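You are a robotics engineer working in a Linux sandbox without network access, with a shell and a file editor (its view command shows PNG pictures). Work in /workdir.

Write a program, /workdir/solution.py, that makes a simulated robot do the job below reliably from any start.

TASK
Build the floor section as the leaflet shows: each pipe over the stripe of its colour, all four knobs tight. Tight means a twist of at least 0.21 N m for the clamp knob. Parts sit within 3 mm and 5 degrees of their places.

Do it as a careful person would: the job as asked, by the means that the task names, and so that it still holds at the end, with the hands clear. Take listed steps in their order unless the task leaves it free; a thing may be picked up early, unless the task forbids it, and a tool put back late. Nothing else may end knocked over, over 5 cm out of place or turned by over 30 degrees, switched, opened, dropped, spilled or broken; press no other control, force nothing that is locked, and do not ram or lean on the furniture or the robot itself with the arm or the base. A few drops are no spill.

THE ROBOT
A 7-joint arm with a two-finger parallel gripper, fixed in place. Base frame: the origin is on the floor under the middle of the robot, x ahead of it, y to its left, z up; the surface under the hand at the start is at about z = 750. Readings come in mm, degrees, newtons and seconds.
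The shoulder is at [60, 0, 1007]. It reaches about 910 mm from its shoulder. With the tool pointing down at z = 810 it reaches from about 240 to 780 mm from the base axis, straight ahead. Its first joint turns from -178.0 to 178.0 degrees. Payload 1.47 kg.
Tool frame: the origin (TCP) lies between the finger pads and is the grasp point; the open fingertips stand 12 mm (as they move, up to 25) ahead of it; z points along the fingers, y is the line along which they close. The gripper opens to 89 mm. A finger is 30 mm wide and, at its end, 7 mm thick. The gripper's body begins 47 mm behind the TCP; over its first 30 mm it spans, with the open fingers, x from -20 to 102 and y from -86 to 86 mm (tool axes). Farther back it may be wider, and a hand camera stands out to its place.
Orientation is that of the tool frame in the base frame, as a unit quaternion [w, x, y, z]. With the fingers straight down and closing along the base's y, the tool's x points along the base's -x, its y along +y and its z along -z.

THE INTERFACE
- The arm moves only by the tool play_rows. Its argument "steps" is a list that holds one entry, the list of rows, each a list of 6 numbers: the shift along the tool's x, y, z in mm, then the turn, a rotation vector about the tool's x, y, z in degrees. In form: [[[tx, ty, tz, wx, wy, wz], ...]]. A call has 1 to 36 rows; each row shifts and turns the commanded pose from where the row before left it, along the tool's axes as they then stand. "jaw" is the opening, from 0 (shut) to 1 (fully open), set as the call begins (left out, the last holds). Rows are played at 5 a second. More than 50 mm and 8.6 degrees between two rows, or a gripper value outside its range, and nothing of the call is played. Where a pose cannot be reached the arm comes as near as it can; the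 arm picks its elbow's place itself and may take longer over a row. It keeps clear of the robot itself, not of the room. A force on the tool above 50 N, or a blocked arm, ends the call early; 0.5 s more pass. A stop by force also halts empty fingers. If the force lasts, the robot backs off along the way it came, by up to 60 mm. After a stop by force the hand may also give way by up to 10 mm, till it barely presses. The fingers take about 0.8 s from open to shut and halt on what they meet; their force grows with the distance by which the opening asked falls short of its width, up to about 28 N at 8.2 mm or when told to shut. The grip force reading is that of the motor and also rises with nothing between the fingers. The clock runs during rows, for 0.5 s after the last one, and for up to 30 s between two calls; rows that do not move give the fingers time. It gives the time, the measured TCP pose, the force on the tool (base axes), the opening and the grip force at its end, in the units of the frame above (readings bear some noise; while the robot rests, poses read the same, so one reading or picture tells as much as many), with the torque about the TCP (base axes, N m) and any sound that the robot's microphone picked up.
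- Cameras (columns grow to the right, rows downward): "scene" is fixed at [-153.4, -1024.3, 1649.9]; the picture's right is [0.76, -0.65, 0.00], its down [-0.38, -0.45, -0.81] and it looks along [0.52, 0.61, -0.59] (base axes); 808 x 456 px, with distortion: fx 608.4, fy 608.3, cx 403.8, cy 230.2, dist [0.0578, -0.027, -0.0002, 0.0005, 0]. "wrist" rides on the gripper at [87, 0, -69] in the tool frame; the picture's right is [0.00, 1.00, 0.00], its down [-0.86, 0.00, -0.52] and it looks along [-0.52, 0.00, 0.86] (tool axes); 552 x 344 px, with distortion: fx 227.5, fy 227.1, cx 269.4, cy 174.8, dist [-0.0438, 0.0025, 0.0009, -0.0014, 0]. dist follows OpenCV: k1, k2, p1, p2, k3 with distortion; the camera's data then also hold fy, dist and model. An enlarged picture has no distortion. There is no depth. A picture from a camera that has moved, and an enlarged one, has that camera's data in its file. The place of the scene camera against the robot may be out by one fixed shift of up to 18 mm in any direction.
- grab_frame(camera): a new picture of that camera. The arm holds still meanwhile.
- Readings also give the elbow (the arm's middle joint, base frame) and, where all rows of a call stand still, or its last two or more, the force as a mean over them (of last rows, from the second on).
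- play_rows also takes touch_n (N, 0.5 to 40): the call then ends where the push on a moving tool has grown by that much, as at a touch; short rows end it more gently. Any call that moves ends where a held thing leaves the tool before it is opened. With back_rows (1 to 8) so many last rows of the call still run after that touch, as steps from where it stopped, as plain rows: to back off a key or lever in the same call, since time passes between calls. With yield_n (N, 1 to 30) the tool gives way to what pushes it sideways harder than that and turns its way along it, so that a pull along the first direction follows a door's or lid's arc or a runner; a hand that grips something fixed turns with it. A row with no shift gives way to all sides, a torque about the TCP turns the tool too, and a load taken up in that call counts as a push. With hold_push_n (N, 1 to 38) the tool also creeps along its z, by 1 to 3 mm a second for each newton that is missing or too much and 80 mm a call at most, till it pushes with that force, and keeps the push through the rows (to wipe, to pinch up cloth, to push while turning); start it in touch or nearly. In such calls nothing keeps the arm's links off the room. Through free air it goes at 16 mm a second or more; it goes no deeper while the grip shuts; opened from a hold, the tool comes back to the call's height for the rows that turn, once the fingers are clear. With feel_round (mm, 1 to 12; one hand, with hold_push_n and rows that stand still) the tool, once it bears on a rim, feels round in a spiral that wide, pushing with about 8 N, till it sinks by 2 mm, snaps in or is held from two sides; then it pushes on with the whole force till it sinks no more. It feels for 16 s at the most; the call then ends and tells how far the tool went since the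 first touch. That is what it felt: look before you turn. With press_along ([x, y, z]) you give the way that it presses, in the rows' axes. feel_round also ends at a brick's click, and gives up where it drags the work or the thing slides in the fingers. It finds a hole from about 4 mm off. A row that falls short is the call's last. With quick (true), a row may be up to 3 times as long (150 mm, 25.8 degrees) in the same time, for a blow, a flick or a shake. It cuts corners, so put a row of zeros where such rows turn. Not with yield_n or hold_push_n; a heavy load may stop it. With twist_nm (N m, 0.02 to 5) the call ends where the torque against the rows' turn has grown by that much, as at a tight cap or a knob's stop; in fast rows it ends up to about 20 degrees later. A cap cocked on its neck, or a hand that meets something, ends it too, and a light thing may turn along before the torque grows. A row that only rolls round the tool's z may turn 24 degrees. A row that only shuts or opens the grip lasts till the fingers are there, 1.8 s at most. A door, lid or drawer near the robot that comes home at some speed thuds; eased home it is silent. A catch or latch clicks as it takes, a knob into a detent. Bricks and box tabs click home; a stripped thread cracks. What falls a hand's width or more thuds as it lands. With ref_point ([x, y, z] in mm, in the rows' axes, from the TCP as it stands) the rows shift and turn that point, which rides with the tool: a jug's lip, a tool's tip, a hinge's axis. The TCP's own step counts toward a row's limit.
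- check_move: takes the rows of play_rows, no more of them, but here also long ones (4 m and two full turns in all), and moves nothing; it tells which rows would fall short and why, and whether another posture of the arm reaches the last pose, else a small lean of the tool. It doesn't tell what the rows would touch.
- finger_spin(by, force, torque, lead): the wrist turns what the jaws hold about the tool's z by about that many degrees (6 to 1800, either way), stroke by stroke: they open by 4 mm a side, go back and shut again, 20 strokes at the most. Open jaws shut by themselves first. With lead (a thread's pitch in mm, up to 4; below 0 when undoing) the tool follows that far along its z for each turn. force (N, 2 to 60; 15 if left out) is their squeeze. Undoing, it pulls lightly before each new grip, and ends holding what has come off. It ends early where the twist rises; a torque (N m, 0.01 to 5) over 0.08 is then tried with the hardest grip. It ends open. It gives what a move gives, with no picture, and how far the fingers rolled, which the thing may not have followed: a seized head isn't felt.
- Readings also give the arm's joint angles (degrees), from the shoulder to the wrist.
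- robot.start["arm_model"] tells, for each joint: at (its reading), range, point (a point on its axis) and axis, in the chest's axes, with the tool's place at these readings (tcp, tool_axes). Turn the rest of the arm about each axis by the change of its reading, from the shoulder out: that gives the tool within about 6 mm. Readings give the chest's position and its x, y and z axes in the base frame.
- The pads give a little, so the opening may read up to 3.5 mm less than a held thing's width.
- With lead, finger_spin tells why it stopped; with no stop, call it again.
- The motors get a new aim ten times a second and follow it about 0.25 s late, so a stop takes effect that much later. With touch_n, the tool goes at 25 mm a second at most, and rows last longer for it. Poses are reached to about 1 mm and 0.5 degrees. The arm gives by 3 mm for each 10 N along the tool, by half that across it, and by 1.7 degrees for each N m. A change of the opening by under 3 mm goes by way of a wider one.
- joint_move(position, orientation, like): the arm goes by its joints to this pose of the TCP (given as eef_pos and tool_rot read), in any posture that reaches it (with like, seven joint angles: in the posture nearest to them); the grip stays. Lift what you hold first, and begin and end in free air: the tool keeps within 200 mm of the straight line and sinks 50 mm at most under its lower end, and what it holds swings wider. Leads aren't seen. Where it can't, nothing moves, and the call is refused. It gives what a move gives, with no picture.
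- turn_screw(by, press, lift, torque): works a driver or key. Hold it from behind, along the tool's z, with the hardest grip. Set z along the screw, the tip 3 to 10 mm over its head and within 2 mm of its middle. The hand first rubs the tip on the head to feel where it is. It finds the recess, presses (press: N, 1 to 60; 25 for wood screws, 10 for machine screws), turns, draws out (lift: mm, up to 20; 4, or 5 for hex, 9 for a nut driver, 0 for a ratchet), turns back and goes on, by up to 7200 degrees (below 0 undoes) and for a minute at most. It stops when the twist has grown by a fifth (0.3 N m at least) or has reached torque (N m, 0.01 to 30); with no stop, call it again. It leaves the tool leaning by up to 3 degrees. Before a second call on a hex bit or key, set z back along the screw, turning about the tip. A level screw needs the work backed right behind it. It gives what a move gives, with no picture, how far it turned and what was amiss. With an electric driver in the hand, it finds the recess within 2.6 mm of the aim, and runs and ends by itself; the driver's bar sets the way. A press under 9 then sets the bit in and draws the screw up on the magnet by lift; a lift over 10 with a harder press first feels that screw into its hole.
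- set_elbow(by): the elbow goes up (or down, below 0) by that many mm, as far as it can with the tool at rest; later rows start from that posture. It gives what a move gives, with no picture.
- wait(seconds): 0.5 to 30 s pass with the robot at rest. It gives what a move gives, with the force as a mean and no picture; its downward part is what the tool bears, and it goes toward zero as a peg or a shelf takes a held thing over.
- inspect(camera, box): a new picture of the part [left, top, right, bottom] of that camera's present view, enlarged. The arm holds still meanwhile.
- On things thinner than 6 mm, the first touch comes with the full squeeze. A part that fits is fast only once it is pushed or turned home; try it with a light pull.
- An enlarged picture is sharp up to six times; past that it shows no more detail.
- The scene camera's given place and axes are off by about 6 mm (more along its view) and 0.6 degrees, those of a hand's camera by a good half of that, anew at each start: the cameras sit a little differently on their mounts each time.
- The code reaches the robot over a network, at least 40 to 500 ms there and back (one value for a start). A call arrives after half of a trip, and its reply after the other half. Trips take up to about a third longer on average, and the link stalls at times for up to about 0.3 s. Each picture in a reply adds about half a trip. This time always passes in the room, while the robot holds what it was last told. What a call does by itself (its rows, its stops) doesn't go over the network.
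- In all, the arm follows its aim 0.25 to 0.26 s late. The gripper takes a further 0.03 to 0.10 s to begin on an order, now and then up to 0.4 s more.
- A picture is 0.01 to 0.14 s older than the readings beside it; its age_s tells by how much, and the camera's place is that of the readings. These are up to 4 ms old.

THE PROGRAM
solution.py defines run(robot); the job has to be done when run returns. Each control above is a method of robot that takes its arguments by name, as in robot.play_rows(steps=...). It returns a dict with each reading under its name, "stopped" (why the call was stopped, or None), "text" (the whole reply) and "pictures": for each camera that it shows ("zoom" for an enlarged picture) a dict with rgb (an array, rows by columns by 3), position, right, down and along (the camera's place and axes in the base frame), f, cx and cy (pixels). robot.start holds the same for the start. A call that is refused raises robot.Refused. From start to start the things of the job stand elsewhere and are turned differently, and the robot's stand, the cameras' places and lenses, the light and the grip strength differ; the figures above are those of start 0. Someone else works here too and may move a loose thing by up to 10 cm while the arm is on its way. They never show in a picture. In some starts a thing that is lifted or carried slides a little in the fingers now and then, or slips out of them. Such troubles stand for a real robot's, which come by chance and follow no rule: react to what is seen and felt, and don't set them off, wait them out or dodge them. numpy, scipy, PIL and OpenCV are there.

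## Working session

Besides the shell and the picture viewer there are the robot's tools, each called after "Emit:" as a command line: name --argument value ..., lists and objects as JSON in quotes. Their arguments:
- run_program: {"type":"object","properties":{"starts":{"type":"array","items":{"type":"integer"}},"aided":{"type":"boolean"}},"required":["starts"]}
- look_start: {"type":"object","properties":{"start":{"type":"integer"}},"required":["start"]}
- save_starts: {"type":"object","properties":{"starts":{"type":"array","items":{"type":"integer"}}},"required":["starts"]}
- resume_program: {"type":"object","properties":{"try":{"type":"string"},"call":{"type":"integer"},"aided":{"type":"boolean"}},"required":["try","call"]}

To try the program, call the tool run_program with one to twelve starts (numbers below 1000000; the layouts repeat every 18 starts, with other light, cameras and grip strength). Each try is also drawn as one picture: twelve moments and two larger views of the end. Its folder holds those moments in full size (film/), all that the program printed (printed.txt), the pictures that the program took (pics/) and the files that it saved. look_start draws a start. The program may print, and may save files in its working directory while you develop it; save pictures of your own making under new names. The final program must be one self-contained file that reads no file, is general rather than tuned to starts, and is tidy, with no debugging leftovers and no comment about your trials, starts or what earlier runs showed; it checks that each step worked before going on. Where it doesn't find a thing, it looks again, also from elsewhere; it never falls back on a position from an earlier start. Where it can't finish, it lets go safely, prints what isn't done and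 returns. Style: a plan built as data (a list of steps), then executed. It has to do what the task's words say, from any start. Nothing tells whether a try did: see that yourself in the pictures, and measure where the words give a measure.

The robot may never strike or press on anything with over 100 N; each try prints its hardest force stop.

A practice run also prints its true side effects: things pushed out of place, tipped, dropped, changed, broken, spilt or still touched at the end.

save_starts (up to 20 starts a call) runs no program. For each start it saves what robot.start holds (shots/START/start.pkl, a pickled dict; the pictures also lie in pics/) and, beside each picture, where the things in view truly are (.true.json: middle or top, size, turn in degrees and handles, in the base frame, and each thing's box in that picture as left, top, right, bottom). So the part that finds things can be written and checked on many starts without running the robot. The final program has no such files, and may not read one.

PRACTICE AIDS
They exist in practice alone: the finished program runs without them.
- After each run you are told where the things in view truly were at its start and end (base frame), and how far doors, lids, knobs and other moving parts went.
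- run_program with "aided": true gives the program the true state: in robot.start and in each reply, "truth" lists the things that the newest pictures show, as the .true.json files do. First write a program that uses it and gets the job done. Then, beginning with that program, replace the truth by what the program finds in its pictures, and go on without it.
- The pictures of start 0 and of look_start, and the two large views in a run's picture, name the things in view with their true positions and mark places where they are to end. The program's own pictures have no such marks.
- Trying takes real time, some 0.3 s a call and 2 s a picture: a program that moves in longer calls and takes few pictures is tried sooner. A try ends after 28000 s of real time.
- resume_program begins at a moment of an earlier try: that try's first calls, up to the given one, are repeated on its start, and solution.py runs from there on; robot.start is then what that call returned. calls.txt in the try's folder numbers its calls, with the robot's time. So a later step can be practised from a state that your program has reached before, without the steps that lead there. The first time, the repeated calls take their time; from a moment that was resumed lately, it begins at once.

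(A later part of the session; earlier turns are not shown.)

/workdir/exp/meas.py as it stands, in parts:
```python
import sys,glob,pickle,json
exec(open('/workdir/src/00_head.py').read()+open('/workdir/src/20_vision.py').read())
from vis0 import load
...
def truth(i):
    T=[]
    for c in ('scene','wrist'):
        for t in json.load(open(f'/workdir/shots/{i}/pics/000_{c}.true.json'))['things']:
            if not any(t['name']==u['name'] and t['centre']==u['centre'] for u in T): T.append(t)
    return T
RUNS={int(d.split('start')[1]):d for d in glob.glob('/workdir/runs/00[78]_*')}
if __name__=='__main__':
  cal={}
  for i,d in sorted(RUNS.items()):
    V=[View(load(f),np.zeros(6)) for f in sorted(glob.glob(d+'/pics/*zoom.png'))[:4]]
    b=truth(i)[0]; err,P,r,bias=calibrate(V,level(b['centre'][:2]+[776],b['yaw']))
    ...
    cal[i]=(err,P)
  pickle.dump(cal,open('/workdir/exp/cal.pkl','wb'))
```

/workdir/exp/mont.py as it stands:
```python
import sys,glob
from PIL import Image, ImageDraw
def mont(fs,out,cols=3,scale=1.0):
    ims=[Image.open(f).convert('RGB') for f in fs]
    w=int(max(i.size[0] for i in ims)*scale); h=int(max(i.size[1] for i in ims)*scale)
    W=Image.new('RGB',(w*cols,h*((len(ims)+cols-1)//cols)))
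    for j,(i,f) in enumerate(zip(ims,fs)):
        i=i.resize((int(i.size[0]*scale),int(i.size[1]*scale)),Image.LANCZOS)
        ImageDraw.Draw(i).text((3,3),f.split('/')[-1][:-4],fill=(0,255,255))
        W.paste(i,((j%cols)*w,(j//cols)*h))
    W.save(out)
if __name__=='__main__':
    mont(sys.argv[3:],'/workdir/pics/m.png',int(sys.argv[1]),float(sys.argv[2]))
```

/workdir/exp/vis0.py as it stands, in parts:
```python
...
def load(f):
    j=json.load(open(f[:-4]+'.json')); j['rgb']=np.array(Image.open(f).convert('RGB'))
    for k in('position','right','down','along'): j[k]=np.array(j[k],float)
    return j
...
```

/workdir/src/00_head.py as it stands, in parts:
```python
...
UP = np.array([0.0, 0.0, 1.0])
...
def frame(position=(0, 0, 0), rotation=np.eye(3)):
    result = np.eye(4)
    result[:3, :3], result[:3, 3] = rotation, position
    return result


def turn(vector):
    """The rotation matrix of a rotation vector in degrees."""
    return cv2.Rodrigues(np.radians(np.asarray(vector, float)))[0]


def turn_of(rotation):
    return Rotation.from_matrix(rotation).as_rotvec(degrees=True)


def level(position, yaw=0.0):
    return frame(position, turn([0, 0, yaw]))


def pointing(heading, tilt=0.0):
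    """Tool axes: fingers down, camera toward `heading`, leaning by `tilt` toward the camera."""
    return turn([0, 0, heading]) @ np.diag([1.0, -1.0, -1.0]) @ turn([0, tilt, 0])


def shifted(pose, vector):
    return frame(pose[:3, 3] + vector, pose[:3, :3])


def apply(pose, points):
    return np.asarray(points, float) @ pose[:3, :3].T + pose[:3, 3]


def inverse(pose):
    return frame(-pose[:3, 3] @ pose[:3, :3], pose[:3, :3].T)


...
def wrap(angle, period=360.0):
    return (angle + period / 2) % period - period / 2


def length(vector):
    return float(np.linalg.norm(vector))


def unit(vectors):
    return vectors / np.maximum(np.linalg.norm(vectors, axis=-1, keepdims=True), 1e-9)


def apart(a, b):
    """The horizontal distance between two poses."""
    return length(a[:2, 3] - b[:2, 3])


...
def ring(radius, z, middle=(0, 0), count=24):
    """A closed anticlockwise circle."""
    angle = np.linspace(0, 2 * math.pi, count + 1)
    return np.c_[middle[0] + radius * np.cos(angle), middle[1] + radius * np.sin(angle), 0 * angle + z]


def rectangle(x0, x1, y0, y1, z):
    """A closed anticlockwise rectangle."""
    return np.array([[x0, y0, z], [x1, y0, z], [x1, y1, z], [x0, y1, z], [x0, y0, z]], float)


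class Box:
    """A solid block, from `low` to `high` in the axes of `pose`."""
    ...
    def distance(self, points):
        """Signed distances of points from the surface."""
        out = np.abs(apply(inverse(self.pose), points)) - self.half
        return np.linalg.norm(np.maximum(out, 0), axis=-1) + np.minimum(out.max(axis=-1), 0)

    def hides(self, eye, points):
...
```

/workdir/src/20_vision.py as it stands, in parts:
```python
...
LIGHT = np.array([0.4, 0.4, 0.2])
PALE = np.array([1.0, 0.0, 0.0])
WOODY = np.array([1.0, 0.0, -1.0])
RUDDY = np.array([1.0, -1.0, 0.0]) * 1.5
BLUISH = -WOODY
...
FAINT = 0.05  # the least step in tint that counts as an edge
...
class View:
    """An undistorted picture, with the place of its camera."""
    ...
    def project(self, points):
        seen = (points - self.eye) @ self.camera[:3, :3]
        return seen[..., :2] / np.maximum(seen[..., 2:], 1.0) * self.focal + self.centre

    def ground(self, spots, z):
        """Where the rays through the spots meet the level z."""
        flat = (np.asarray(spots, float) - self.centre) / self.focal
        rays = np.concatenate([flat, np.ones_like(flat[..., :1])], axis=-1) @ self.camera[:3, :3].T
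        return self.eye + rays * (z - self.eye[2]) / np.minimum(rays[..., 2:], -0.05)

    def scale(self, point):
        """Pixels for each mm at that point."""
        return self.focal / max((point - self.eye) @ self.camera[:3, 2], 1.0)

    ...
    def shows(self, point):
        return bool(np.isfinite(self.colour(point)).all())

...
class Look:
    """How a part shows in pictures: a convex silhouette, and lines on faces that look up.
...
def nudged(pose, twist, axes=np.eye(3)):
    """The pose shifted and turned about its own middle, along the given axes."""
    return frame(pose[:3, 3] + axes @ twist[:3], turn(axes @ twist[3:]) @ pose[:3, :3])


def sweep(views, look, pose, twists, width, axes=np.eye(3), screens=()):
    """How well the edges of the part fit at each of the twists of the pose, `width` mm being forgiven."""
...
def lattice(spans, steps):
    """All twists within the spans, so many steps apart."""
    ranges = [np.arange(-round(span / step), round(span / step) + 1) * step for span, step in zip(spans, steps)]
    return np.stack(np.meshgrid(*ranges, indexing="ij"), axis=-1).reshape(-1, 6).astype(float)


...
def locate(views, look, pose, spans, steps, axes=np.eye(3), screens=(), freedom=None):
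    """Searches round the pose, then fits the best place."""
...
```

View /workdir/pics/m.png

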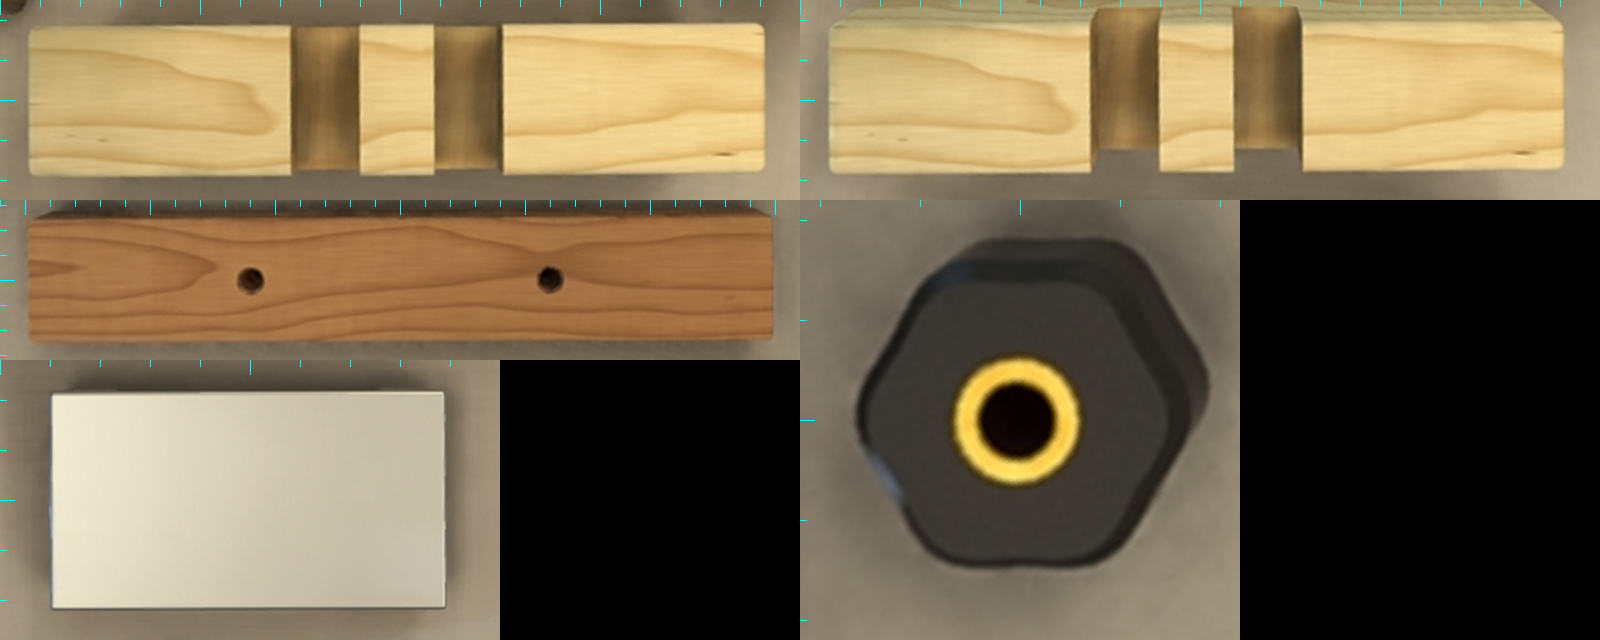

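```bash
cd /workdir; cat > src/30_parts.py <<'EOF'

# ----------------------------------------------------------------------------- the kit

TABLE = 750.0
BASE_SIZE = (300.0, 190.0, 28.0)
STUD_HEIGHT = 89.0
JOIST_ROWS = (-125.0, 0.0, 125.0)
DOWEL_HOLES = [(x, y) for x in JOIST_ROWS for y in (-60.0, 60.0)]
STUDS = [(x, y) for y in (-68.0, 68.0) for x in (-60.0, 60.0)]
STRIPE_Y = {"red pipe": -18.0, "blue pipe": 18.0}
LEAFLET_WIDTH, LEAFLET_SLOPE, LEAFLET_HEIGHT = 420.0, 30.0, 300.0


def cylinder(radius, half, chamfer=0.0):
    return np.vstack([ring(r, s * z) for r, z in ((radius, half - chamfer), (radius - chamfer, half)) for s in (-1, 1)])


def knob_rim(z, inset=0.0):
    angle = np.radians(np.add.outer(np.arange(0, 360, 60), [-14, -7, 0, 7, 14]).ravel())
    radius = np.tile([15.9, 16.75, 17.0, 16.75, 15.9], 6) - inset
    return np.c_[radius * np.cos(angle), radius * np.sin(angle), 0 * angle + z]


def stripes(*tints):
    return Look([(rectangle(-100, 100, y - 6, y + 6, 0), tint, tint) for y, tint in zip(STRIPE_Y.values(), tints)],
                spacing=3.0)


@dataclass(eq=False)
class Kind:
    """A kind of part. Its axes: z up as it stands in the section, x along its greatest width."""
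    name: str
    size: tuple
    look: Look
    symmetry: float   # it looks the same when turned by this much about z; 0 if round
    rests: tuple      # heights of its middle over the table where it may be found
    shade: tuple      # (tint, least, most): its colour against the table's

    def box(self, pose, margin=0.0):
        half = np.divide(self.size, 2) + margin
        return Box(pose, -half, half)


DARK_GREEN = np.array([0.0, -1.0, 0.0])
STRIPES = stripes(DARK_GREEN, DARK_GREEN)
DOWEL = Kind("dowel", (10, 10, 40), Look(body=cylinder(5, 20, 1), tint=WOODY, spacing=2.0), 0, (20,),
             (WOODY, 0.2, 1.2))
JOIST = Kind("joist", (186, 38, 63),
             Look([(rectangle(a, b, -19, 19, 31.5), PALE, PALE) for a, b in ((-93, -26.6), (-9.4, 9.4), (26.6, 93))]),
             180, (31.5,), (WOODY, 0.03, 0.7))
RED_PIPE, BLUE_PIPE = (
    Kind(name, (320, 16, 16), Look(body=cylinder(8, 160)[:, ::-1], tint=tint, spacing=3.0), 180, (16, 8),
         (tint, 0.6, 9))
    for name, tint in (("red pipe", RUDDY), ("blue pipe", BLUISH)))
GUARD = Kind("guard", (80, 44, 18.5), Look([(rectangle(-40, 40, -22, 22, 9.25), LIGHT, LIGHT)], either=True,
                                           spacing=3.0), 180, (9.25,), (WOODY, -1, 0.15))
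BATTEN = Kind("batten", (300, 50, 18),
              Look([(rectangle(-150, 150, -25, 25, 9), RUDDY, LIGHT)]
                   + [(ring(5.5, 9, (x, 0), 16)[::-1], LIGHT, LIGHT) for x in (-60, 60)], spacing=5.0),
              180, (9,), (RUDDY, 0.2, 1.0))
KNOB = Kind("knob", (34, 30.5, 22.4),
            Look([(ring(6.3, 11.2, count=20), PALE, PALE), (ring(3.9, 11.2, count=12)[::-1], PALE, PALE)],
                 body=np.vstack([knob_rim(10.8, 1.5), knob_rim(9.3), knob_rim(-0.7), knob_rim(-2.2, 1.5)]),
                 tint=-LIGHT, spacing=2.0), 60, (11.2,), (LIGHT, -9, 9))
KIT = {JOIST: 3, BATTEN: 2, RED_PIPE: 1, BLUE_PIPE: 1, GUARD: 3, KNOB: 4, DOWEL: 6}


@dataclass(eq=False)
class Part:
    kind: Kind
    pose: np.ndarray
    support: float = 1.0

    def box(self, margin=0.0):
        return self.kind.box(self.pose, margin)

    def upright(self):
        return self.pose[2, 2] > 0.95

EOF
cat > src/35_find.py <<'EOF'

# ----------------------------------------------------------------------------- finding things

class Chart:
    """A grid over a part of the table, in which views are laid over one another."""

    def __init__(self, low, high, step=2.0):
        self.step = step
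        self.xy = np.stack(np.meshgrid(np.arange(low[0], high[0], step), np.arange(low[1], high[1], step)), axis=-1)

    def colour(self, view, z):
        """The log colour of each cell, were it at the height z."""
        return view.colour(np.dstack([self.xy, np.full(self.xy.shape[:2], z)]))

    def slopes(self, views, z, tint, power):
        """The direction of the edges at the height z as a complex number, the mean of all views."""
        total, count = 0, 0
        for view in views:
            along_y, along_x = np.gradient(cv2.GaussianBlur((self.colour(view, z) @ tint), (0, 0), 0.8))
            slope = along_x + 1j * along_y
            seen, slope = np.isfinite(slope), np.nan_to_num(slope)
            total, count = total + (slope / (np.abs(slope) + FAINT * 0.6)) ** power, count + seen
        return total / np.maximum(count, 1)

    def matches(self, views, z, look, yaws, most):
        """The best level poses for the lines of `look`, which lie at the height z."""
        points, outward, tints, _ = look.marks.transpose(1, 0, 2)
        power = 2 if look.either else 1
        fields = [(self.slopes(views, z, tint, power), (tints == tint).all(axis=1)) for tint in np.unique(tints, axis=0)]
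        spots, inward = points[:, 0] + 1j * points[:, 1], -outward[:, 0] - 1j * outward[:, 1]
        margin = int(np.abs(spots).max() / self.step) + 2
        fields = [(np.pad(values.astype(np.complex64), margin), chosen) for values, chosen in fields]
        rows, columns = self.xy.shape[:2]
        best, best_yaw = np.full((rows, columns), -1.0, np.float32), np.zeros((rows, columns))
        for yaw in yaws:
            spin, score = np.exp(1j * math.radians(yaw)), np.zeros((rows, columns), np.float32)
            for values, chosen in fields:
                for cell, normal in zip(np.round(spots[chosen] * spin / self.step), (inward[chosen] * spin) ** power):
                    x, y = int(cell.real) + margin, int(cell.imag) + margin
                    window = values[y:y + rows, x:x + columns]
                    score += window.real * np.float32(normal.real) + window.imag * np.float32(normal.imag)
            best_yaw[score > best] = yaw
            best = np.maximum(best, score)
        return [(self.xy[cell], best_yaw[cell]) for cell in peaks(best / len(points), round(14 / self.step), 0.12, most)]


def peaks(score, radius, least, most):
    score = np.nan_to_num(score).astype(np.float32)
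    tops = np.argwhere((score >= cv2.dilate(score, np.ones((2 * radius + 1,) * 2))) & (score > least))
    return sorted(map(tuple, tops), key=lambda cell: -score[cell])[:most]


def disc(diameter):
    size = 2 * round(diameter / 2) + 1
    return cv2.getStructuringElement(cv2.MORPH_ELLIPSE, (size, size))


def lying(position, yaw):
    """The pose of a dowel that lies on its side."""
    return frame(position, turn([0, 0, yaw]) @ turn([0, 90, 0]))


class Finder:
    """Finds parts that rest on a level surface in a set of views."""

    def __init__(self, views, table_colour, screens=(), floor=TABLE):
        self.views, self.table_colour, self.screens, self.floor = views, table_colour, screens, floor

    def near(self, point, most=3):
        """The views that show the point best: steeply and closely."""
        def merit(view):
            return view.scale(point) * unit(view.eye - point)[2] ** 4
        return sorted((view for view in self.views if view.shows(point)), key=merit, reverse=True)[:most]

    def polish(self, kind, pose, span=4.0, swing=None):
        """Fits a part near the pose; None if no view shows it or its colour is wrong."""
        views = self.near(pose[:3, 3])
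        if not views:
            return None
        step = max(1.0, span / 8)
        spin = min(5.0, math.degrees(2 * step / kind.size[0]))
        if swing is None:
            swing = 30 if kind is KNOB else 3 * spin
        if kind is DOWEL:
            swing = 0 if pose[2, 2] > 0.9 else max(swing, 20)
        fit = locate(views, kind.look, pose, [span, span, 0, 0, 0, swing], [step, step, 1, 1, 1, spin],
                     screens=self.screens, freedom=[span, span, 1.5, 0, 0, swing])
        tint, least, most = kind.shade
        inside = apply(fit.pose, np.outer(np.linspace(-0.4, 0.4, 9), [kind.size[0], 0, 0]) + UP * kind.size[2] * 0.4)
        shades = np.concatenate([(view.colour(inside) - self.table_colour) @ tint for view in views])
        shades = shades[np.isfinite(shades)]
        if not len(shades) or not least < np.median(shades) < most or fit.count < 15:
            return None
        return Part(kind, fit.pose, fit.support)

    def guesses(self, kind, chart):
        if kind is DOWEL:
            return self.dowel_guesses(chart)
        if kind is KNOB:
            return self.knob_guesses(chart)
        x, y, z = np.divide(kind.size, 2)
        look, top = kind.look, z
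        if look.body is not None:
            look, top = Look([(rectangle(-x, x, -y, y, 0), look.tint, look.tint)], spacing=8.0), 0
        yaws = np.arange(0, 180, min(4.0, math.degrees(2.8 / x)))
        return [level([*xy, self.floor + rest], yaw) for rest in kind.rests
                for xy, yaw in chart.matches(self.views, self.floor + rest + top, look, yaws, KIT[kind] * 2 + 3)]

    def knob_guesses(self, chart):
        """Dark patches of a knob's size."""
        found = []
        for view in self.views:
            dark = -(chart.colour(view, self.floor + 20) @ LIGHT)
            solid = cv2.morphologyEx(np.nan_to_num(dark, nan=-9).astype(np.float32), cv2.MORPH_CLOSE, disc(18 / chart.step))
            core = cv2.erode(solid, disc(18 / chart.step))
            score = core - cv2.morphologyEx(core, cv2.MORPH_OPEN, disc(36 / chart.step))
            ringed = cv2.blur(np.nan_to_num(solid - dark), (7, 7))
            found += [chart.xy[cell] for cell in peaks(ringed * (score > 0.3), 8, 0.05, 8)]
        return [level([*xy, self.floor + KNOB.rests[0]]) for xy in found]

    def dowel_guesses(self, chart):
        """Narrow patches of wood colour, each tried as a standing and as a lying dowel."""
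        found = []
        for view in self.views:
            woody = chart.colour(view, self.floor + 20) @ WOODY
            filled = np.nan_to_num(woody, nan=9).astype(np.float32)
            narrow = np.where(np.isfinite(woody), filled - cv2.morphologyEx(filled, cv2.MORPH_OPEN, disc(18 / chart.step)), 0)
            narrow = cv2.GaussianBlur(narrow * (woody > self.table_colour @ WOODY + 0.15), (0, 0), 4 / chart.step)
            for cell in peaks(narrow, round(6 / chart.step), 0.1, 40):
                middle = np.r_[chart.xy[cell], self.floor + 20]
                if any(box.distance(middle) < 2 or box.hides(view.eye, middle) for box in self.screens):
                    continue
                flat = view.ground(view.project(middle), self.floor + 5)
                for pose in [level(middle)] + [lying(flat, yaw) for yaw in range(0, 180, 30)]:
                    swing = 0 if pose[2, 2] > 0.9 else 10
                    twists = lattice([10, 10, 0, 0, 0, swing], [2, 2, 1, 1, 1, 10])
                    scores = sweep([view], DOWEL.look, pose, twists, 1.5, screens=self.screens)
                    if scores.max() > 0.4:
                        found.append((scores.max(), nudged(pose, twists[scores.argmax()])))
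        kept = []
        for _, pose in sorted(found, key=lambda item: -item[0]):
            if all(apart(pose, other) > 5 or abs(pose[2, 2] - other[2, 2]) > 0.5 for other in kept):
                kept.append(pose)
        return kept[:40]

    def find(self, kind, chart, least=0.55):
        """All parts of that kind on the chart, the surest first."""
        guesses = []
        for pose in self.guesses(kind, chart):
            if all(length(pose[:3, 3] - other[:3, 3]) > 4 for other in guesses):
                guesses.append(pose)
        parts = [self.polish(kind, pose) for pose in guesses]
        kept = []
        for part in sorted(filter(None, parts), key=lambda part: -part.support):
            boxes = [*self.screens, *(other.box() for other in kept)]
            if part.support >= least and all(box.distance(part.pose[:3, 3]) > 3 for box in boxes):
                kept.append(part)
        return kept

EOF
cat > exp/det.py <<'EOF'
import sys,glob,pickle,json,time
exec(''.join(open(f'/workdir/src/{n}.py').read() for n in('00_head','20_vision','30_parts','35_find')))
from vis0 import load
from meas import truth,RUNS
np.set_printoptions(suppress=True,linewidth=200,precision=1)
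cal=pickle.load(open('/workdir/exp/cal.pkl','rb'))
def setup(i):
    err,P=cal[i]; fs=sorted(glob.glob(RUNS[i]+'/pics/*zoom.png'))
    V=[View(load(f),err) for f in fs]
    for v in V: v.eye[2]+=778-P[2,3]
    P=shifted(P,[0,0,778-P[2,3]])
    return V,P
if __name__=='__main__':
  for i in ([int(a) for a in sys.argv[2:]] or sorted(RUNS)):
    V,P=setup(i); V=V[4:-1]; y=P[1,3]
    ch=Chart((160,y-620),(860,y+620))
    cols=np.concatenate([ch.colour(v,750)[::5,::5].reshape(-1,3) for v in V]); cols=cols[np.isfinite(cols[:,0])]
    tc=np.median(cols-cols.mean(1,keepdims=True),0)+np.median(cols.mean(1))
    screens=[Box(P,[-150,-95,-28],[150,95,0])]; tr=truth(i); out=f'{i} '; t0=time.time()
    for k,n in KIT.items():
        ps=Finder(V,tc,list(screens)).find(k,ch,0.3)
        if k is JOIST or k is BATTEN or k is KNOB or 'pipe' in k.name: screens+=[p.box() for p in ps[:n]]
        if sys.argv[1]!='all' and sys.argv[1] not in k.name: continue
        T=[t for t in tr if t['name'].endswith(k.name)]
        def e(p):
            d=min([length(p.pose[:3,3]-t['centre']) for t in T] or [99]); return f'{p.support:.2f}'+('L' if not p.upright() else '')+('' if d<4 or (k in(KNOB,BATTEN) and p in ps[:n]) else f'!({p.pose[0,3]:.0f},{p.pose[1,3]:.0f})')
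        out+=f'|{k.name[:3]} '+' '.join(e(p) for p in ps[:n])+(' / '+' '.join(e(p) for p in ps[n:n+2]) if ps[n:] else '')
    print(out,f'{time.time()-t0:.0f}s',flush=True)
EOF
cd exp; python3 det.py all 0 1 16
```

```text
0 |joi 0.92 0.84 0.78|bat 0.99 0.88|red 0.86 / 0.46!(345,-40)|blu 0.95 / 0.50!(392,-39)|gua 1.00 0.96 0.78 / 0.70!(733,-171)|kno 1.00 1.00 0.99 0.93 / 0.52!(727,-47) 0.40!(725,-21)|dow 0.95 0.92 0.89 0.89L!(828,-89) 0.85 0.84 / 0.78 0.73L!(817,-138) 35s
1 |joi 0.91 0.79 0.69 / 0.43!(286,-35) 0.43!(467,-307)|bat 0.90 0.88|red 0.91!(249,-97)|blu 0.93|gua 0.95 0.88 0.84 / 0.50!(235,485) 0.37!(222,-37)|kno 1.00 1.00 0.98 0.75 / 0.38!(633,-102) 0.33!(733,6)|dow 0.92 0.92 0.88 0.88 0.84 0.74 / 0.46L!(740,-11) 0.44L!(275,-129) 35s
16 |joi 0.93 0.88 0.85|bat 0.91 0.83|red 0.87|blu 0.85|gua 0.99 0.95 0.92 / 0.50!(281,585)|kno 1.00 1.00 1.00 1.00 / 0.48!(803,-119) 0.45!(675,93)|dow 0.97 0.95 0.89 0.85 0.84L 0.84 / 0.62L!(674,-113) 0.62L!(329,-18) 35s
```

```bash
cd /workdir/exp; cat > leaf.py <<'EOF'
import sys; sys.argv=['x']
from det import *
v=View(load('/workdir/runs/003_start0/pics/001_zoom.png'),np.zeros(6))
def pts(x):
    W,H,s=x[3:]; s=math.radians(s)
    return apply(level([x[0],x[1],750],x[2]),[[H*math.sin(s),W/2,H*math.cos(s)],[H*math.sin(s),-W/2,H*math.cos(s)],[0,-W/2,0],[0,W/2,0]])
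r=least_squares(lambda x:(v.project(pts(x))-[[268,33],[557,160],[430,445],[172,277]]).ravel(),[700,-50,0,400,300,30]); print(r.x,r.fun)
print('stand foot',v.ground([[555,372],[575,364],[685,300]],750), 'second top',v.ground([[347,10],[634,129]],750+235))
# holder corners
v=View(load('/workdir/runs/003_start0/pics/003_zoom.png'),np.zeros(6))
g=v.ground([[247,397],[292,378],[119,282]],750); print(g, length(g[0]-g[1]),length(g[0]-g[2]))
for h in (15,18,20,22,25): print(h,v.project(g[0]+[0,0,h]))
EOF
python3 leaf.py; cd ..; python3 exp/mont.py 4 0.6 $(for i in 007_start0 007_start1 008_start2 008_start3 008_start4 008_start9 008_start11 008_start15; do ls runs/$i/pics/*zoom.png | tail -1; done)
```

```text
[709.4 -25.    0.7 422.8 303.4  29.7] [-0.2 -1.3  0.3  1.2 -0.3 -1.1  0.1  1.1]
stand foot [[ 903.6 -234.2  750. ]
 [ 931.6 -238.2  750. ]
 [1128.  -235.1  750. ]] second top [[1019.7  232.4  985. ]
 [1023.7 -202.4  985. ]]
[[346.6 185.6 750. ]
 [380.2 185.6 750. ]
 [345.2 370.6 750. ]] 33.654747621377034 184.9797391532804
15 [243.5 378.6]
18 [242.8 374.9]
20 [242.3 372.4]
22 [241.8 369.9]
25 [241.1 366.2]
```

View /workdir/pics/m.png

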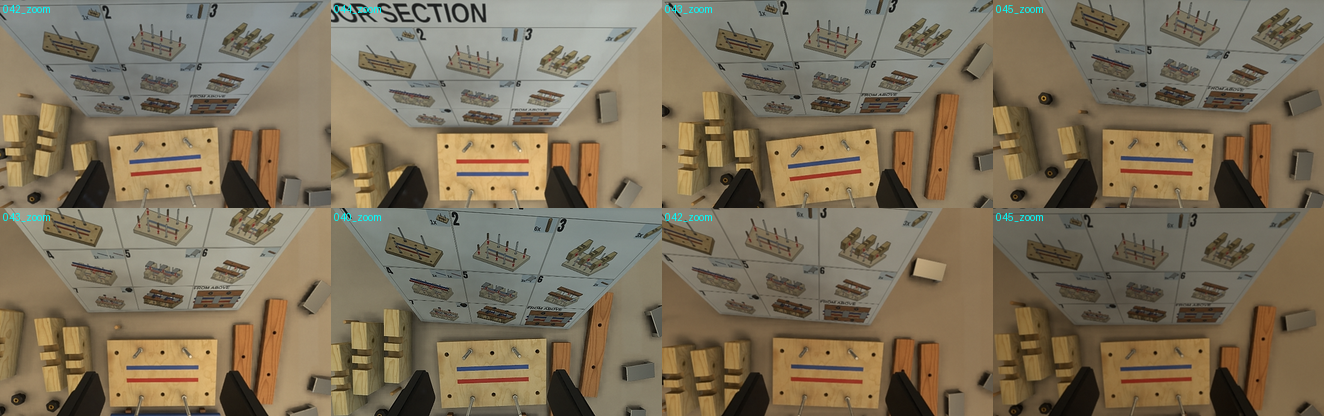

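```bash
cd /workdir; cat > src/10_arm.py <<'EOF'

# ----------------------------------------------------------------------------- the arm

FULL_OPENING = 89.0


def tip_length(opening):
    """How far the fingertips stand ahead of the TCP; the fingers swing on 55 mm links."""
    sine = 0.645 - (FULL_OPENING - opening) / 110
    return 12 + 55 * (math.sqrt(1 - sine * sine) - 0.764)


def hand_blocks(opening):
    """The hand as blocks (low corner, high corner) in tool axes; the ten of the fingers come first."""
    gap, tip = opening / 2, tip_length(opening)
    finger = [(15, 7, 42, 0), (10, 13.5, 42, 12), (17, 19, 75, 39), (8, 33, 62, 48), (8, 42, 100, 60)]
    blocks = [((-x, min(s * gap, s * (gap + y)), tip - top), (x, max(s * gap, s * (gap + y)), tip - foot))
              for x, y, top, foot in finger for s in (-1, 1)]
    blocks += [((-21, -51, -80), (21, 51, -47)), ((-38, -51, -150), (38, 51, -77)),
               ((-57, -19, -120), (-30, 19, -77)), ((72, -19, -105), (108, 19, -58)),
               ((30, -9, -140), (80, 9, -85)), ((-46, -46, -300), (46, 46, -150))]
    return np.array(blocks, float)


class Chain:
    """The kinematics of the arm, with the elbow kept up."""

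    def __init__(self, start):
        model = start["arm_model"]
        chest = frame(start["chest position"], np.transpose(start["chest axes"]))
        self.zero, self.limits = np.array(model["at"]), np.array(model["range"]) + [4, -4]
        self.points = apply(chest, model["point"])
        self.axes = unit(np.array(model["axis"]) @ chest[:3, :3].T)
        self.tool = chest @ frame(model["tcp"], Rotation.from_matrix(np.transpose(model["tool_axes"])).as_matrix())
        self.shoulder = self.points[0]

    def forward(self, joints):
        """The tool's pose, and a point and the axis of each joint."""
        moved, points, axes = np.eye(4), np.zeros((7, 3)), np.zeros((7, 3))
        for i in range(7):
            points[i], axes[i] = apply(moved, self.points[i]), moved[:3, :3] @ self.axes[i]
            rotation = turn(axes[i] * (joints[i] - self.zero[i]))
            moved = frame(points[i] - rotation @ points[i], rotation) @ moved
        return moved @ self.tool, points, axes

    def bearing(self, point):
        return math.degrees(math.atan2(point[1] - self.shoulder[1], point[0] - self.shoulder[0]))

    def radius(self, point):
        return length(point[:2] - self.shoulder[:2])

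    def solve(self, pose, seed=None):
        """Joint angles that reach the pose with some room to spare, or None."""
        wrist = apply(pose, [0, 0, -247])
        if length(wrist - self.shoulder) > 730:
            return None
        if seed is None:
            bearing = self.bearing(wrist)
            heading = math.degrees(math.atan2(pose[0, 1], -pose[1, 1]))
            seed = [bearing, 5, 0, 100, 0, 70, wrap(bearing - heading)]
        joints = np.array(seed, float)
        for _ in range(30):
            now, points, axes = self.forward(joints)
            error = np.r_[(pose[:3, 3] - now[:3, 3]) / 5, turn_of(pose[:3, :3] @ now[:3, :3].T), -0.05 * joints[2]]
            if np.abs(error[:6]).max() < 0.1:
                return joints if length(points[4] - self.shoulder) < 642 else None
            slope = np.vstack([np.radians(np.cross(axes, now[:3, 3] - points).T) / 5, axes.T, 0.05 * np.eye(7)[2]])
            step = np.linalg.solve(slope.T @ slope + 1e-3 * np.eye(7), slope.T @ error)
            joints = np.clip(joints + step * min(1, 25 / np.abs(step).max()), *self.limits.T)
        return None


def between(start, goal, stride, swing=8.0):
    """Poses on the straight way to the goal, at most `stride` mm and `swing` degrees apart."""
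    shift, rotation = goal[:3, 3] - start[:3, 3], turn_of(goal[:3, :3] @ start[:3, :3].T)
    count = max(1, math.ceil(length(shift) / stride), math.ceil(length(rotation) / swing))
    return [frame(start[:3, 3] + shift * i / count, turn(rotation * i / count) @ start[:3, :3])
            for i in range(1, count + 1)]


class Arm:
    """Plays rows between absolute poses, and keeps the latest readings."""

    def __init__(self, robot):
        self.robot, self.chain = robot, Chain(robot.start)
        self.read(robot.start)
        self.aim = self.pose  # the commanded pose, from which rows count

    def read(self, reply):
        w, x, y, z = reply["tool_rot"]
        self.pose = frame(reply["eef_pos"], Rotation.from_quat([x, y, z, w]).as_matrix())
        self.joints, self.opening = np.array(reply["joint angles"]), reply["opening"]
        self.force = np.array(reply.get("mean force", reply["force"]))
        self.stopped, self.text = reply["stopped"], reply["text"]

    def rows(self, poses):
        steps = [inverse(a) @ b for a, b in zip([self.aim, *poses], poses)]
        return [[round(float(value), 4) for value in np.r_[step[:3, 3], turn_of(step[:3, :3])]] for step in steps]

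    def play(self, poses, opening=None, **options):
        """Plays the poses as rows. True if nothing stopped them."""
        if opening is not None:
            options["jaw"] = opening / FULL_OPENING
        for first in range(0, len(poses), 36):
            chunk = poses[first:first + 36]
            self.read(self.robot.play_rows(steps=[self.rows(chunk)], **options))
            self.aim = self.pose if self.stopped or "hold_push_n" in options else chunk[-1]
            if self.stopped:
                return False
        return True

    def move(self, goal, stride=45.0, **options):
        return self.play(between(self.aim, goal, stride), **options)

    def grip(self, opening):
        self.play([self.aim], opening)

    def jump(self, goal, joints):
        x, y, z, w = Rotation.from_matrix(goal[:3, :3]).as_quat()
        self.read(self.robot.joint_move(position=goal[:3, 3].tolist(), orientation=[w, x, y, z], like=joints.tolist()))
        self.aim = self.pose if self.stopped else goal
        return not self.stopped

EOF
cat > exp/dev.py <<'EOF'

import time as _time, pickle
np.set_printoptions(suppress=True,linewidth=200,precision=1)
_STD=('clock','eef_pos','tool_rot','force','moment','opening','grasp_force','joint angles','elbow','chest position','chest axes',"joints allow a turn about the tool's z of",'mean force')
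def show(a,tag=''):
    print(tag,a.pose[:3,3],'F',a.force,'op',a.opening,a.stopped or '',[l for l in a.text.split('\n') if l.split(':')[0] not in _STD] or '',flush=True)
CAM=np.array([87,0,-69.])
def view_pose(C,hd,tilt,dist,ang=18):
    R=pointing(hd,tilt); d=np.array([-math.sin(math.radians(ang)),0,math.cos(math.radians(ang))])
    return frame(np.array(C,float)-R@(CAM+d*dist),R)
def box_at(T,X,half):
    Y=(np.array(X)-(T[:3,3]+T[:3,:3]@CAM))@T[:3,:3]
    u=269.4+227.5*Y[1]/(Y@[-.517,0,.856]); v=174.8+227.5*(Y@[-.856,0,-.517])/(Y@[-.517,0,.856]); h=227.5*half/(Y@[-.517,0,.856])
    return [int(max(0,u-h)),int(max(0,v-h*.62)),int(min(552,u+h)),int(min(344,v+h*.62))]
def scene_box(p,X,half):
    Y=np.array(X)-p['position']; z=Y@p['along']; u=p['cx']+p['f']*(Y@p['right'])/z; v=p['cy']+p['f']*(Y@p['down'])/z; h=p['f']*half/z
    return [int(max(0,u-h)),int(max(0,v-h*.56)),int(min(808,u+h)),int(min(456,v+h*.56))]
class X:
    def __init__(s,robot,err=None):
        s.r=robot; s.a=Arm(robot); s.err=np.zeros(6) if err is None else np.array(err)
    def jump(s,T): s.a.jump(T,s.a.chain.solve(T))
    def look(s,C,half): return View(s.r.inspect(camera='wrist',box=box_at(s.a.pose,C,half))['pictures']['zoom'],s.err)
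    def scene(s,C,half=90):
        p=dict(position=np.array([-153.4,-1024.3,1649.9]),right=np.array([0.7619,-0.6477,0]),down=np.array([-0.3841,-0.4517,-0.8053]),along=np.array([0.5216,0.6135,-0.5929]),f=608.4,cx=403.8,cy=230.2)
        s.r.inspect(camera='scene',box=scene_box(p,C,half))
    def touch(s,T,n,stride=4,tag='touch',**k):
        s.a.move(T,stride,touch_n=n,**k); show(s.a,tag)
    def still(s,tag='still',n=3):
        s.a.play([s.a.aim]*n); show(s.a,tag)
EOF
cat > exp/e4.py <<'EOF'
def run(robot):
    x=X(robot,[-0.58,0.32,-0.32,-0.08,-0.14,0.14]); a=x.a
    B=level([566.63,-47.31,778],-85.28)
    a.grip(0); show(a,'shut')
    for p,z in [((566,-47),778),((330,-330),750),((660,-420),750),((330,480),750)]:
        T=frame([*p,z+25+15],pointing(40 if z>760 else a.chain.bearing(np.array(p))))
        x.jump(shifted(T,[0,0,100])); a.move(T); x.still('free')
        x.touch(shifted(T,[0,0,-25]),3); x.still(); 
        a.move(shifted(a.aim,[0,0,-1.5])); x.still('-1.5'); a.move(shifted(a.aim,[0,0,-1.5])); x.still('-3')
        a.move(shifted(T,[0,0,100])); show(a,'up'); print('  wanted',T[:3,3]+[0,0,100])
    # dowel
    D=np.array([474,250,770.]); R=pointing(0)
    x.jump(frame(D+[0,0,110],R)); a.grip(24)
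    v=x.look(D+[0,0,0],40); f=locate([v],DOWEL.look,level(D-[0,0,2.3]),[6,6,0,0,0,0],[.7,.7,1,1,1,1]); print('dowel',f)
    G=frame([*f.pose[:2,3],750+23+24.8],R); a.move(shifted(G,[0,0,30])); x.touch(G,5); a.grip(0); show(a,'grip'); g=a.pose[:3,3]-f.pose[:3,3]; print(g)
    a.move(shifted(G,[0,0,130])); x.still('lifted')
    x.look(apply(a.pose,[0,0,28]),28); x.scene(a.pose[:3,3]-[0,0,20])
    H=apply(B,[-125,-60,0]); R2=pointing(0)
    T=frame(H+[g[0],g[1],23+24.8+6],R2); x.jump(shifted(T,[0,0,120])); a.move(T); x.still('over'); print('  wanted',T[:3,3])
    x.look(apply(a.pose,[0,0,35]),28)
    x.touch(shifted(T,[0,0,-28]),4); x.still()
    x.touch(shifted(T,[0,0,-28]),8); x.still()
    x.touch(shifted(T,[0,0,-30]),10); x.still(); x.scene(H+[0,0,20])
    a.grip(20); a.move(shifted(T,[0,0,15])); a.grip(0)
    x.touch(shifted(T,[0,0,-25]),4,tag='top'); x.touch(shifted(T,[0,0,-25]),10); x.touch(shifted(T,[0,0,-25]),15); x.still()
    a.move(shifted(T,[0,0,120])); x.scene(H+[0,0,20])
    # push the base sideways
    S=frame(apply(B,[0,-95-25,-12])+[0,0,25],pointing(95)); x.jump(shifted(S,[0,0,150])); a.move(S)
    x.touch(shifted(S,[22,0,0]),5,tag='side'); x.touch(shifted(S,[28,0,0]),20,tag='side'); x.still(); a.move(S); a.move(shifted(S,[0,0,150]))
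EOF
cat > exp/build.sh <<'EOF'
cd /workdir; cat src/*.py "$@" > solution.py; python3 -m py_compile solution.py
EOF
bash exp/build.sh exp/dev.py exp/e4.py
```

```text
(no output)
```

Emit:
run_program --starts '[0]'

```text
start 0: the program crashed; ended at 29 s after 21 calls; force stops 0; side effects: none; picture: runs/009_start0/film.png
truly, at the start (base frame, mm): floor section base middle [568.0, -47.0, 808.0], turned -85.0 degrees; fluted dowel middle [420.0, 187.0, 770.0], turned 3.0 degrees; fluted dowel middle [442.0, 423.0, 770.0], turned -107.0 degrees; fluted dowel middle [760.0, 332.0, 770.0], turned -59.0 degrees; fluted dowel middle [492.0, 447.0, 770.0], turned 45.0 degrees; fluted dowel middle [474.0, 250.0, 770.0], turned 153.0 degrees; fluted dowel middle [555.0, 413.0, 770.0], turned -50.0 degrees; notched joist middle [542.0, 167.0, 781.0], turned -86.0 degrees; pipe guard middle [486.0, -413.0, 759.0], turned -95.0 degrees; notched joist middle [643.0, 257.0, 781.0], turned 78.0 degrees; pipe guard middle [647.0, -545.0, 759.0], turned 123.0 degrees; notched joist middle [615.0, 341.0, 781.0], turned -92.0 degrees; pipe guard middle [468.0, -507.0, 759.0], turned 6.0 degrees; red pipe middle [350.0, -45.0, 766.0], turned -90.0 degrees; blue pipe middle [396.0, -45.0, 766.0], turned -90.0 degrees; floor batten middle [516.0, -256.0, 759.0], turned -4.0 degrees
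truly, at the end (base frame, mm): floor section base middle [568.0, -47.0, 808.0], turned -85.0 degrees; fluted dowel middle [420.0, 187.0, 770.0], turned 3.0 degrees; fluted dowel middle [442.0, 423.0, 770.0], turned -107.0 degrees; fluted dowel middle [760.0, 332.0, 770.0], turned -59.0 degrees; fluted dowel middle [492.0, 447.0, 770.0], turned 45.0 degrees; notched joist middle [542.0, 167.0, 781.0], turned -86.0 degrees; pipe guard middle [486.0, -413.0, 759.0], turned -95.0 degrees; notched joist middle [643.0, 257.0, 781.0], turned 78.0 degrees; pipe guard middle [647.0, -545.0, 759.0], turned 123.0 degrees; notched joist middle [615.0, 341.0, 781.0], turned -92.0 degrees; pipe guard middle [468.0, -507.0, 759.0], turned 6.0 degrees; red pipe middle [350.0, -45.0, 766.0], turned -90.0 degrees; blue pipe middle [396.0, -45.0, 766.0], turned -90.0 degrees; floor batten middle [516.0, -256.0, 759.0], turned -4.0 degrees; floor batten middle [519.0, -344.0, 759.0], turned 1.0 degrees; clamp knob middle [420.0, 265.0, 760.0], turned -30.0 degrees
shut [460.4  45.7 994.7] F [ 0.   0.1 -0.1] op 0.0  
free [565.7 -46.6 818.5] F [0.1 0.1 0.1] op 0.0  
touch [566.8 -46.6 800.5] F [0.8 1.9 0.9] op 0.0 stopped in row 7: the force on the tool changed by as much as was asked; the commanded pose now lies on the row's line, as far along as the tool got ["stopped in row 7: the force on the tool changed by as much as was asked; the commanded pose now lies on the row's line, as far along as the tool got"]
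still [566.7 -46.8 800.7] F [1.2 1.6 1.1] op 0.0  
-1.5 [566.8 -46.9 800.6] F [1.8 2.2 1.8] op 0.0  
-3 [567.2 -46.9 800.3] F [-0.2  2.4  5.2] op 0.0  
up [564.9 -48.7 919.7] F [ 0.  -0.2 -0.3] op 0.0  
  wanted [566. -47. 918.]
free [ 330.  -330.   789.9] F [-0.2 -0.1 -0.1] op 0.0  
touch [ 329.6 -329.9  774.5] F [-1.2 -0.5  0.9] op 0.0 stopped in row 6: the force on the tool changed by as much as was asked; the commanded pose now lies on the row's line, as far along as the tool got ["stopped in row 6: the force on the tool changed by as much as was asked; the commanded pose now lies on the row's line, as far along as the tool got"]
still [ 330.3 -330.3  774.4] F [-0.2 -0.   0.2] op 0.0  
-1.5 [ 330.3 -330.4  774.4] F [-0.4  0.7  2.4] op 0.0  
-3 [ 330.3 -330.3  774.3] F [-1.1 -0.6  5.9] op 0.0  
up [ 329.8 -330.   889.3] F [-0.1 -0.4  0.1] op 0.0  
  wanted [ 330. -330.  890.]
Traceback (most recent call last):
  File "solution.py", line 724, in run
    x.jump(shifted(T,[0,0,100])); a.move(T); x.still('free')
    ~~~~~~^^^^^^^^^^^^^^^^^^^^^^
  File "solution.py", line 709, in jump
    def jump(s,T): s.a.jump(T,s.a.chain.solve(T))
                   ~~~~~~~~^^^^^^^^^^^^^^^^^^^^^^
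  File "solution.py", line 235, in jump
    self.read(self.robot.joint_move(position=goal[:3, 3].tolist(), orientation=[w, x, y, z], like=joints.tolist()))
                                                                                                  ^^^^^^^^^^^^^
AttributeError: 'NoneType' object has no attribute 'tolist'
```

```bash
cd /workdir; R=$(ls -d runs/* | tail -1); cut -c1-260 $R/printed.txt | head -36; python3 exp/mont.py 3 0.68 $(ls $R/pics/*zoom.png)
```

```text
shut [460.4  45.7 994.7] F [ 0.   0.1 -0.1] op 0.0  
free [565.7 -46.6 818.5] F [0.1 0.1 0.1] op 0.0  
touch [566.8 -46.6 800.5] F [0.8 1.9 0.9] op 0.0 stopped in row 7: the force on the tool changed by as much as was asked; the commanded pose now lies on the row's line, as far along as the tool got ["stopped in row 7: the force on the tool changed by as much a
still [566.7 -46.8 800.7] F [1.2 1.6 1.1] op 0.0  
-1.5 [566.8 -46.9 800.6] F [1.8 2.2 1.8] op 0.0  
-3 [567.2 -46.9 800.3] F [-0.2  2.4  5.2] op 0.0  
up [564.9 -48.7 919.7] F [ 0.  -0.2 -0.3] op 0.0  
  wanted [566. -47. 918.]
free [ 330.  -330.   789.9] F [-0.2 -0.1 -0.1] op 0.0  
touch [ 329.6 -329.9  774.5] F [-1.2 -0.5  0.9] op 0.0 stopped in row 6: the force on the tool changed by as much as was asked; the commanded pose now lies on the row's line, as far along as the tool got ["stopped in row 6: the force on the tool changed by as 
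still [ 330.3 -330.3  774.4] F [-0.2 -0.   0.2] op 0.0  
-1.5 [ 330.3 -330.4  774.4] F [-0.4  0.7  2.4] op 0.0  
-3 [ 330.3 -330.3  774.3] F [-1.1 -0.6  5.9] op 0.0  
up [ 329.8 -330.   889.3] F [-0.1 -0.4  0.1] op 0.0  
  wanted [ 330. -330.  890.]
Traceback (most recent call last):
  File "solution.py", line 724, in run
    x.jump(shifted(T,[0,0,100])); a.move(T); x.still('free')
    ~~~~~~^^^^^^^^^^^^^^^^^^^^^^
  File "solution.py", line 709, in jump
    def jump(s,T): s.a.jump(T,s.a.chain.solve(T))
                   ~~~~~~~~^^^^^^^^^^^^^^^^^^^^^^
  File "solution.py", line 235, in jump
    self.read(self.robot.joint_move(position=goal[:3, 3].tolist(), orientation=[w, x, y, z], like=joints.tolist()))
                                                                                                  ^^^^^^^^^^^^^
AttributeError: 'NoneType' object has no attribute 'tolist'ls: cannot access 'runs/009_start0/pics/*zoom.png': No such file or directory
Traceback (most recent call last):
  File "/workdir/exp/mont.py", line 13, in <module>
    mont(sys.argv[3:],'/workdir/pics/m.png',int(sys.argv[1]),float(sys.argv[2]))
    ~~~~^^^^^^^^^^^^^^^^^^^^^^^^^^^^^^^^^^^^^^^^^^^^^^^^^^^^^^^^^^^^^^^^^^^^^^^^
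  File "/workdir/exp/mont.py", line 5, in mont
    w=int(max(i.size[0] for i in ims)*scale); h=int(max(i.size[1] for i in ims)*scale)
          ~~~^^^^^^^^^^^^^^^^^^^^^^^^
ValueError: max() iterable argument is empty
```

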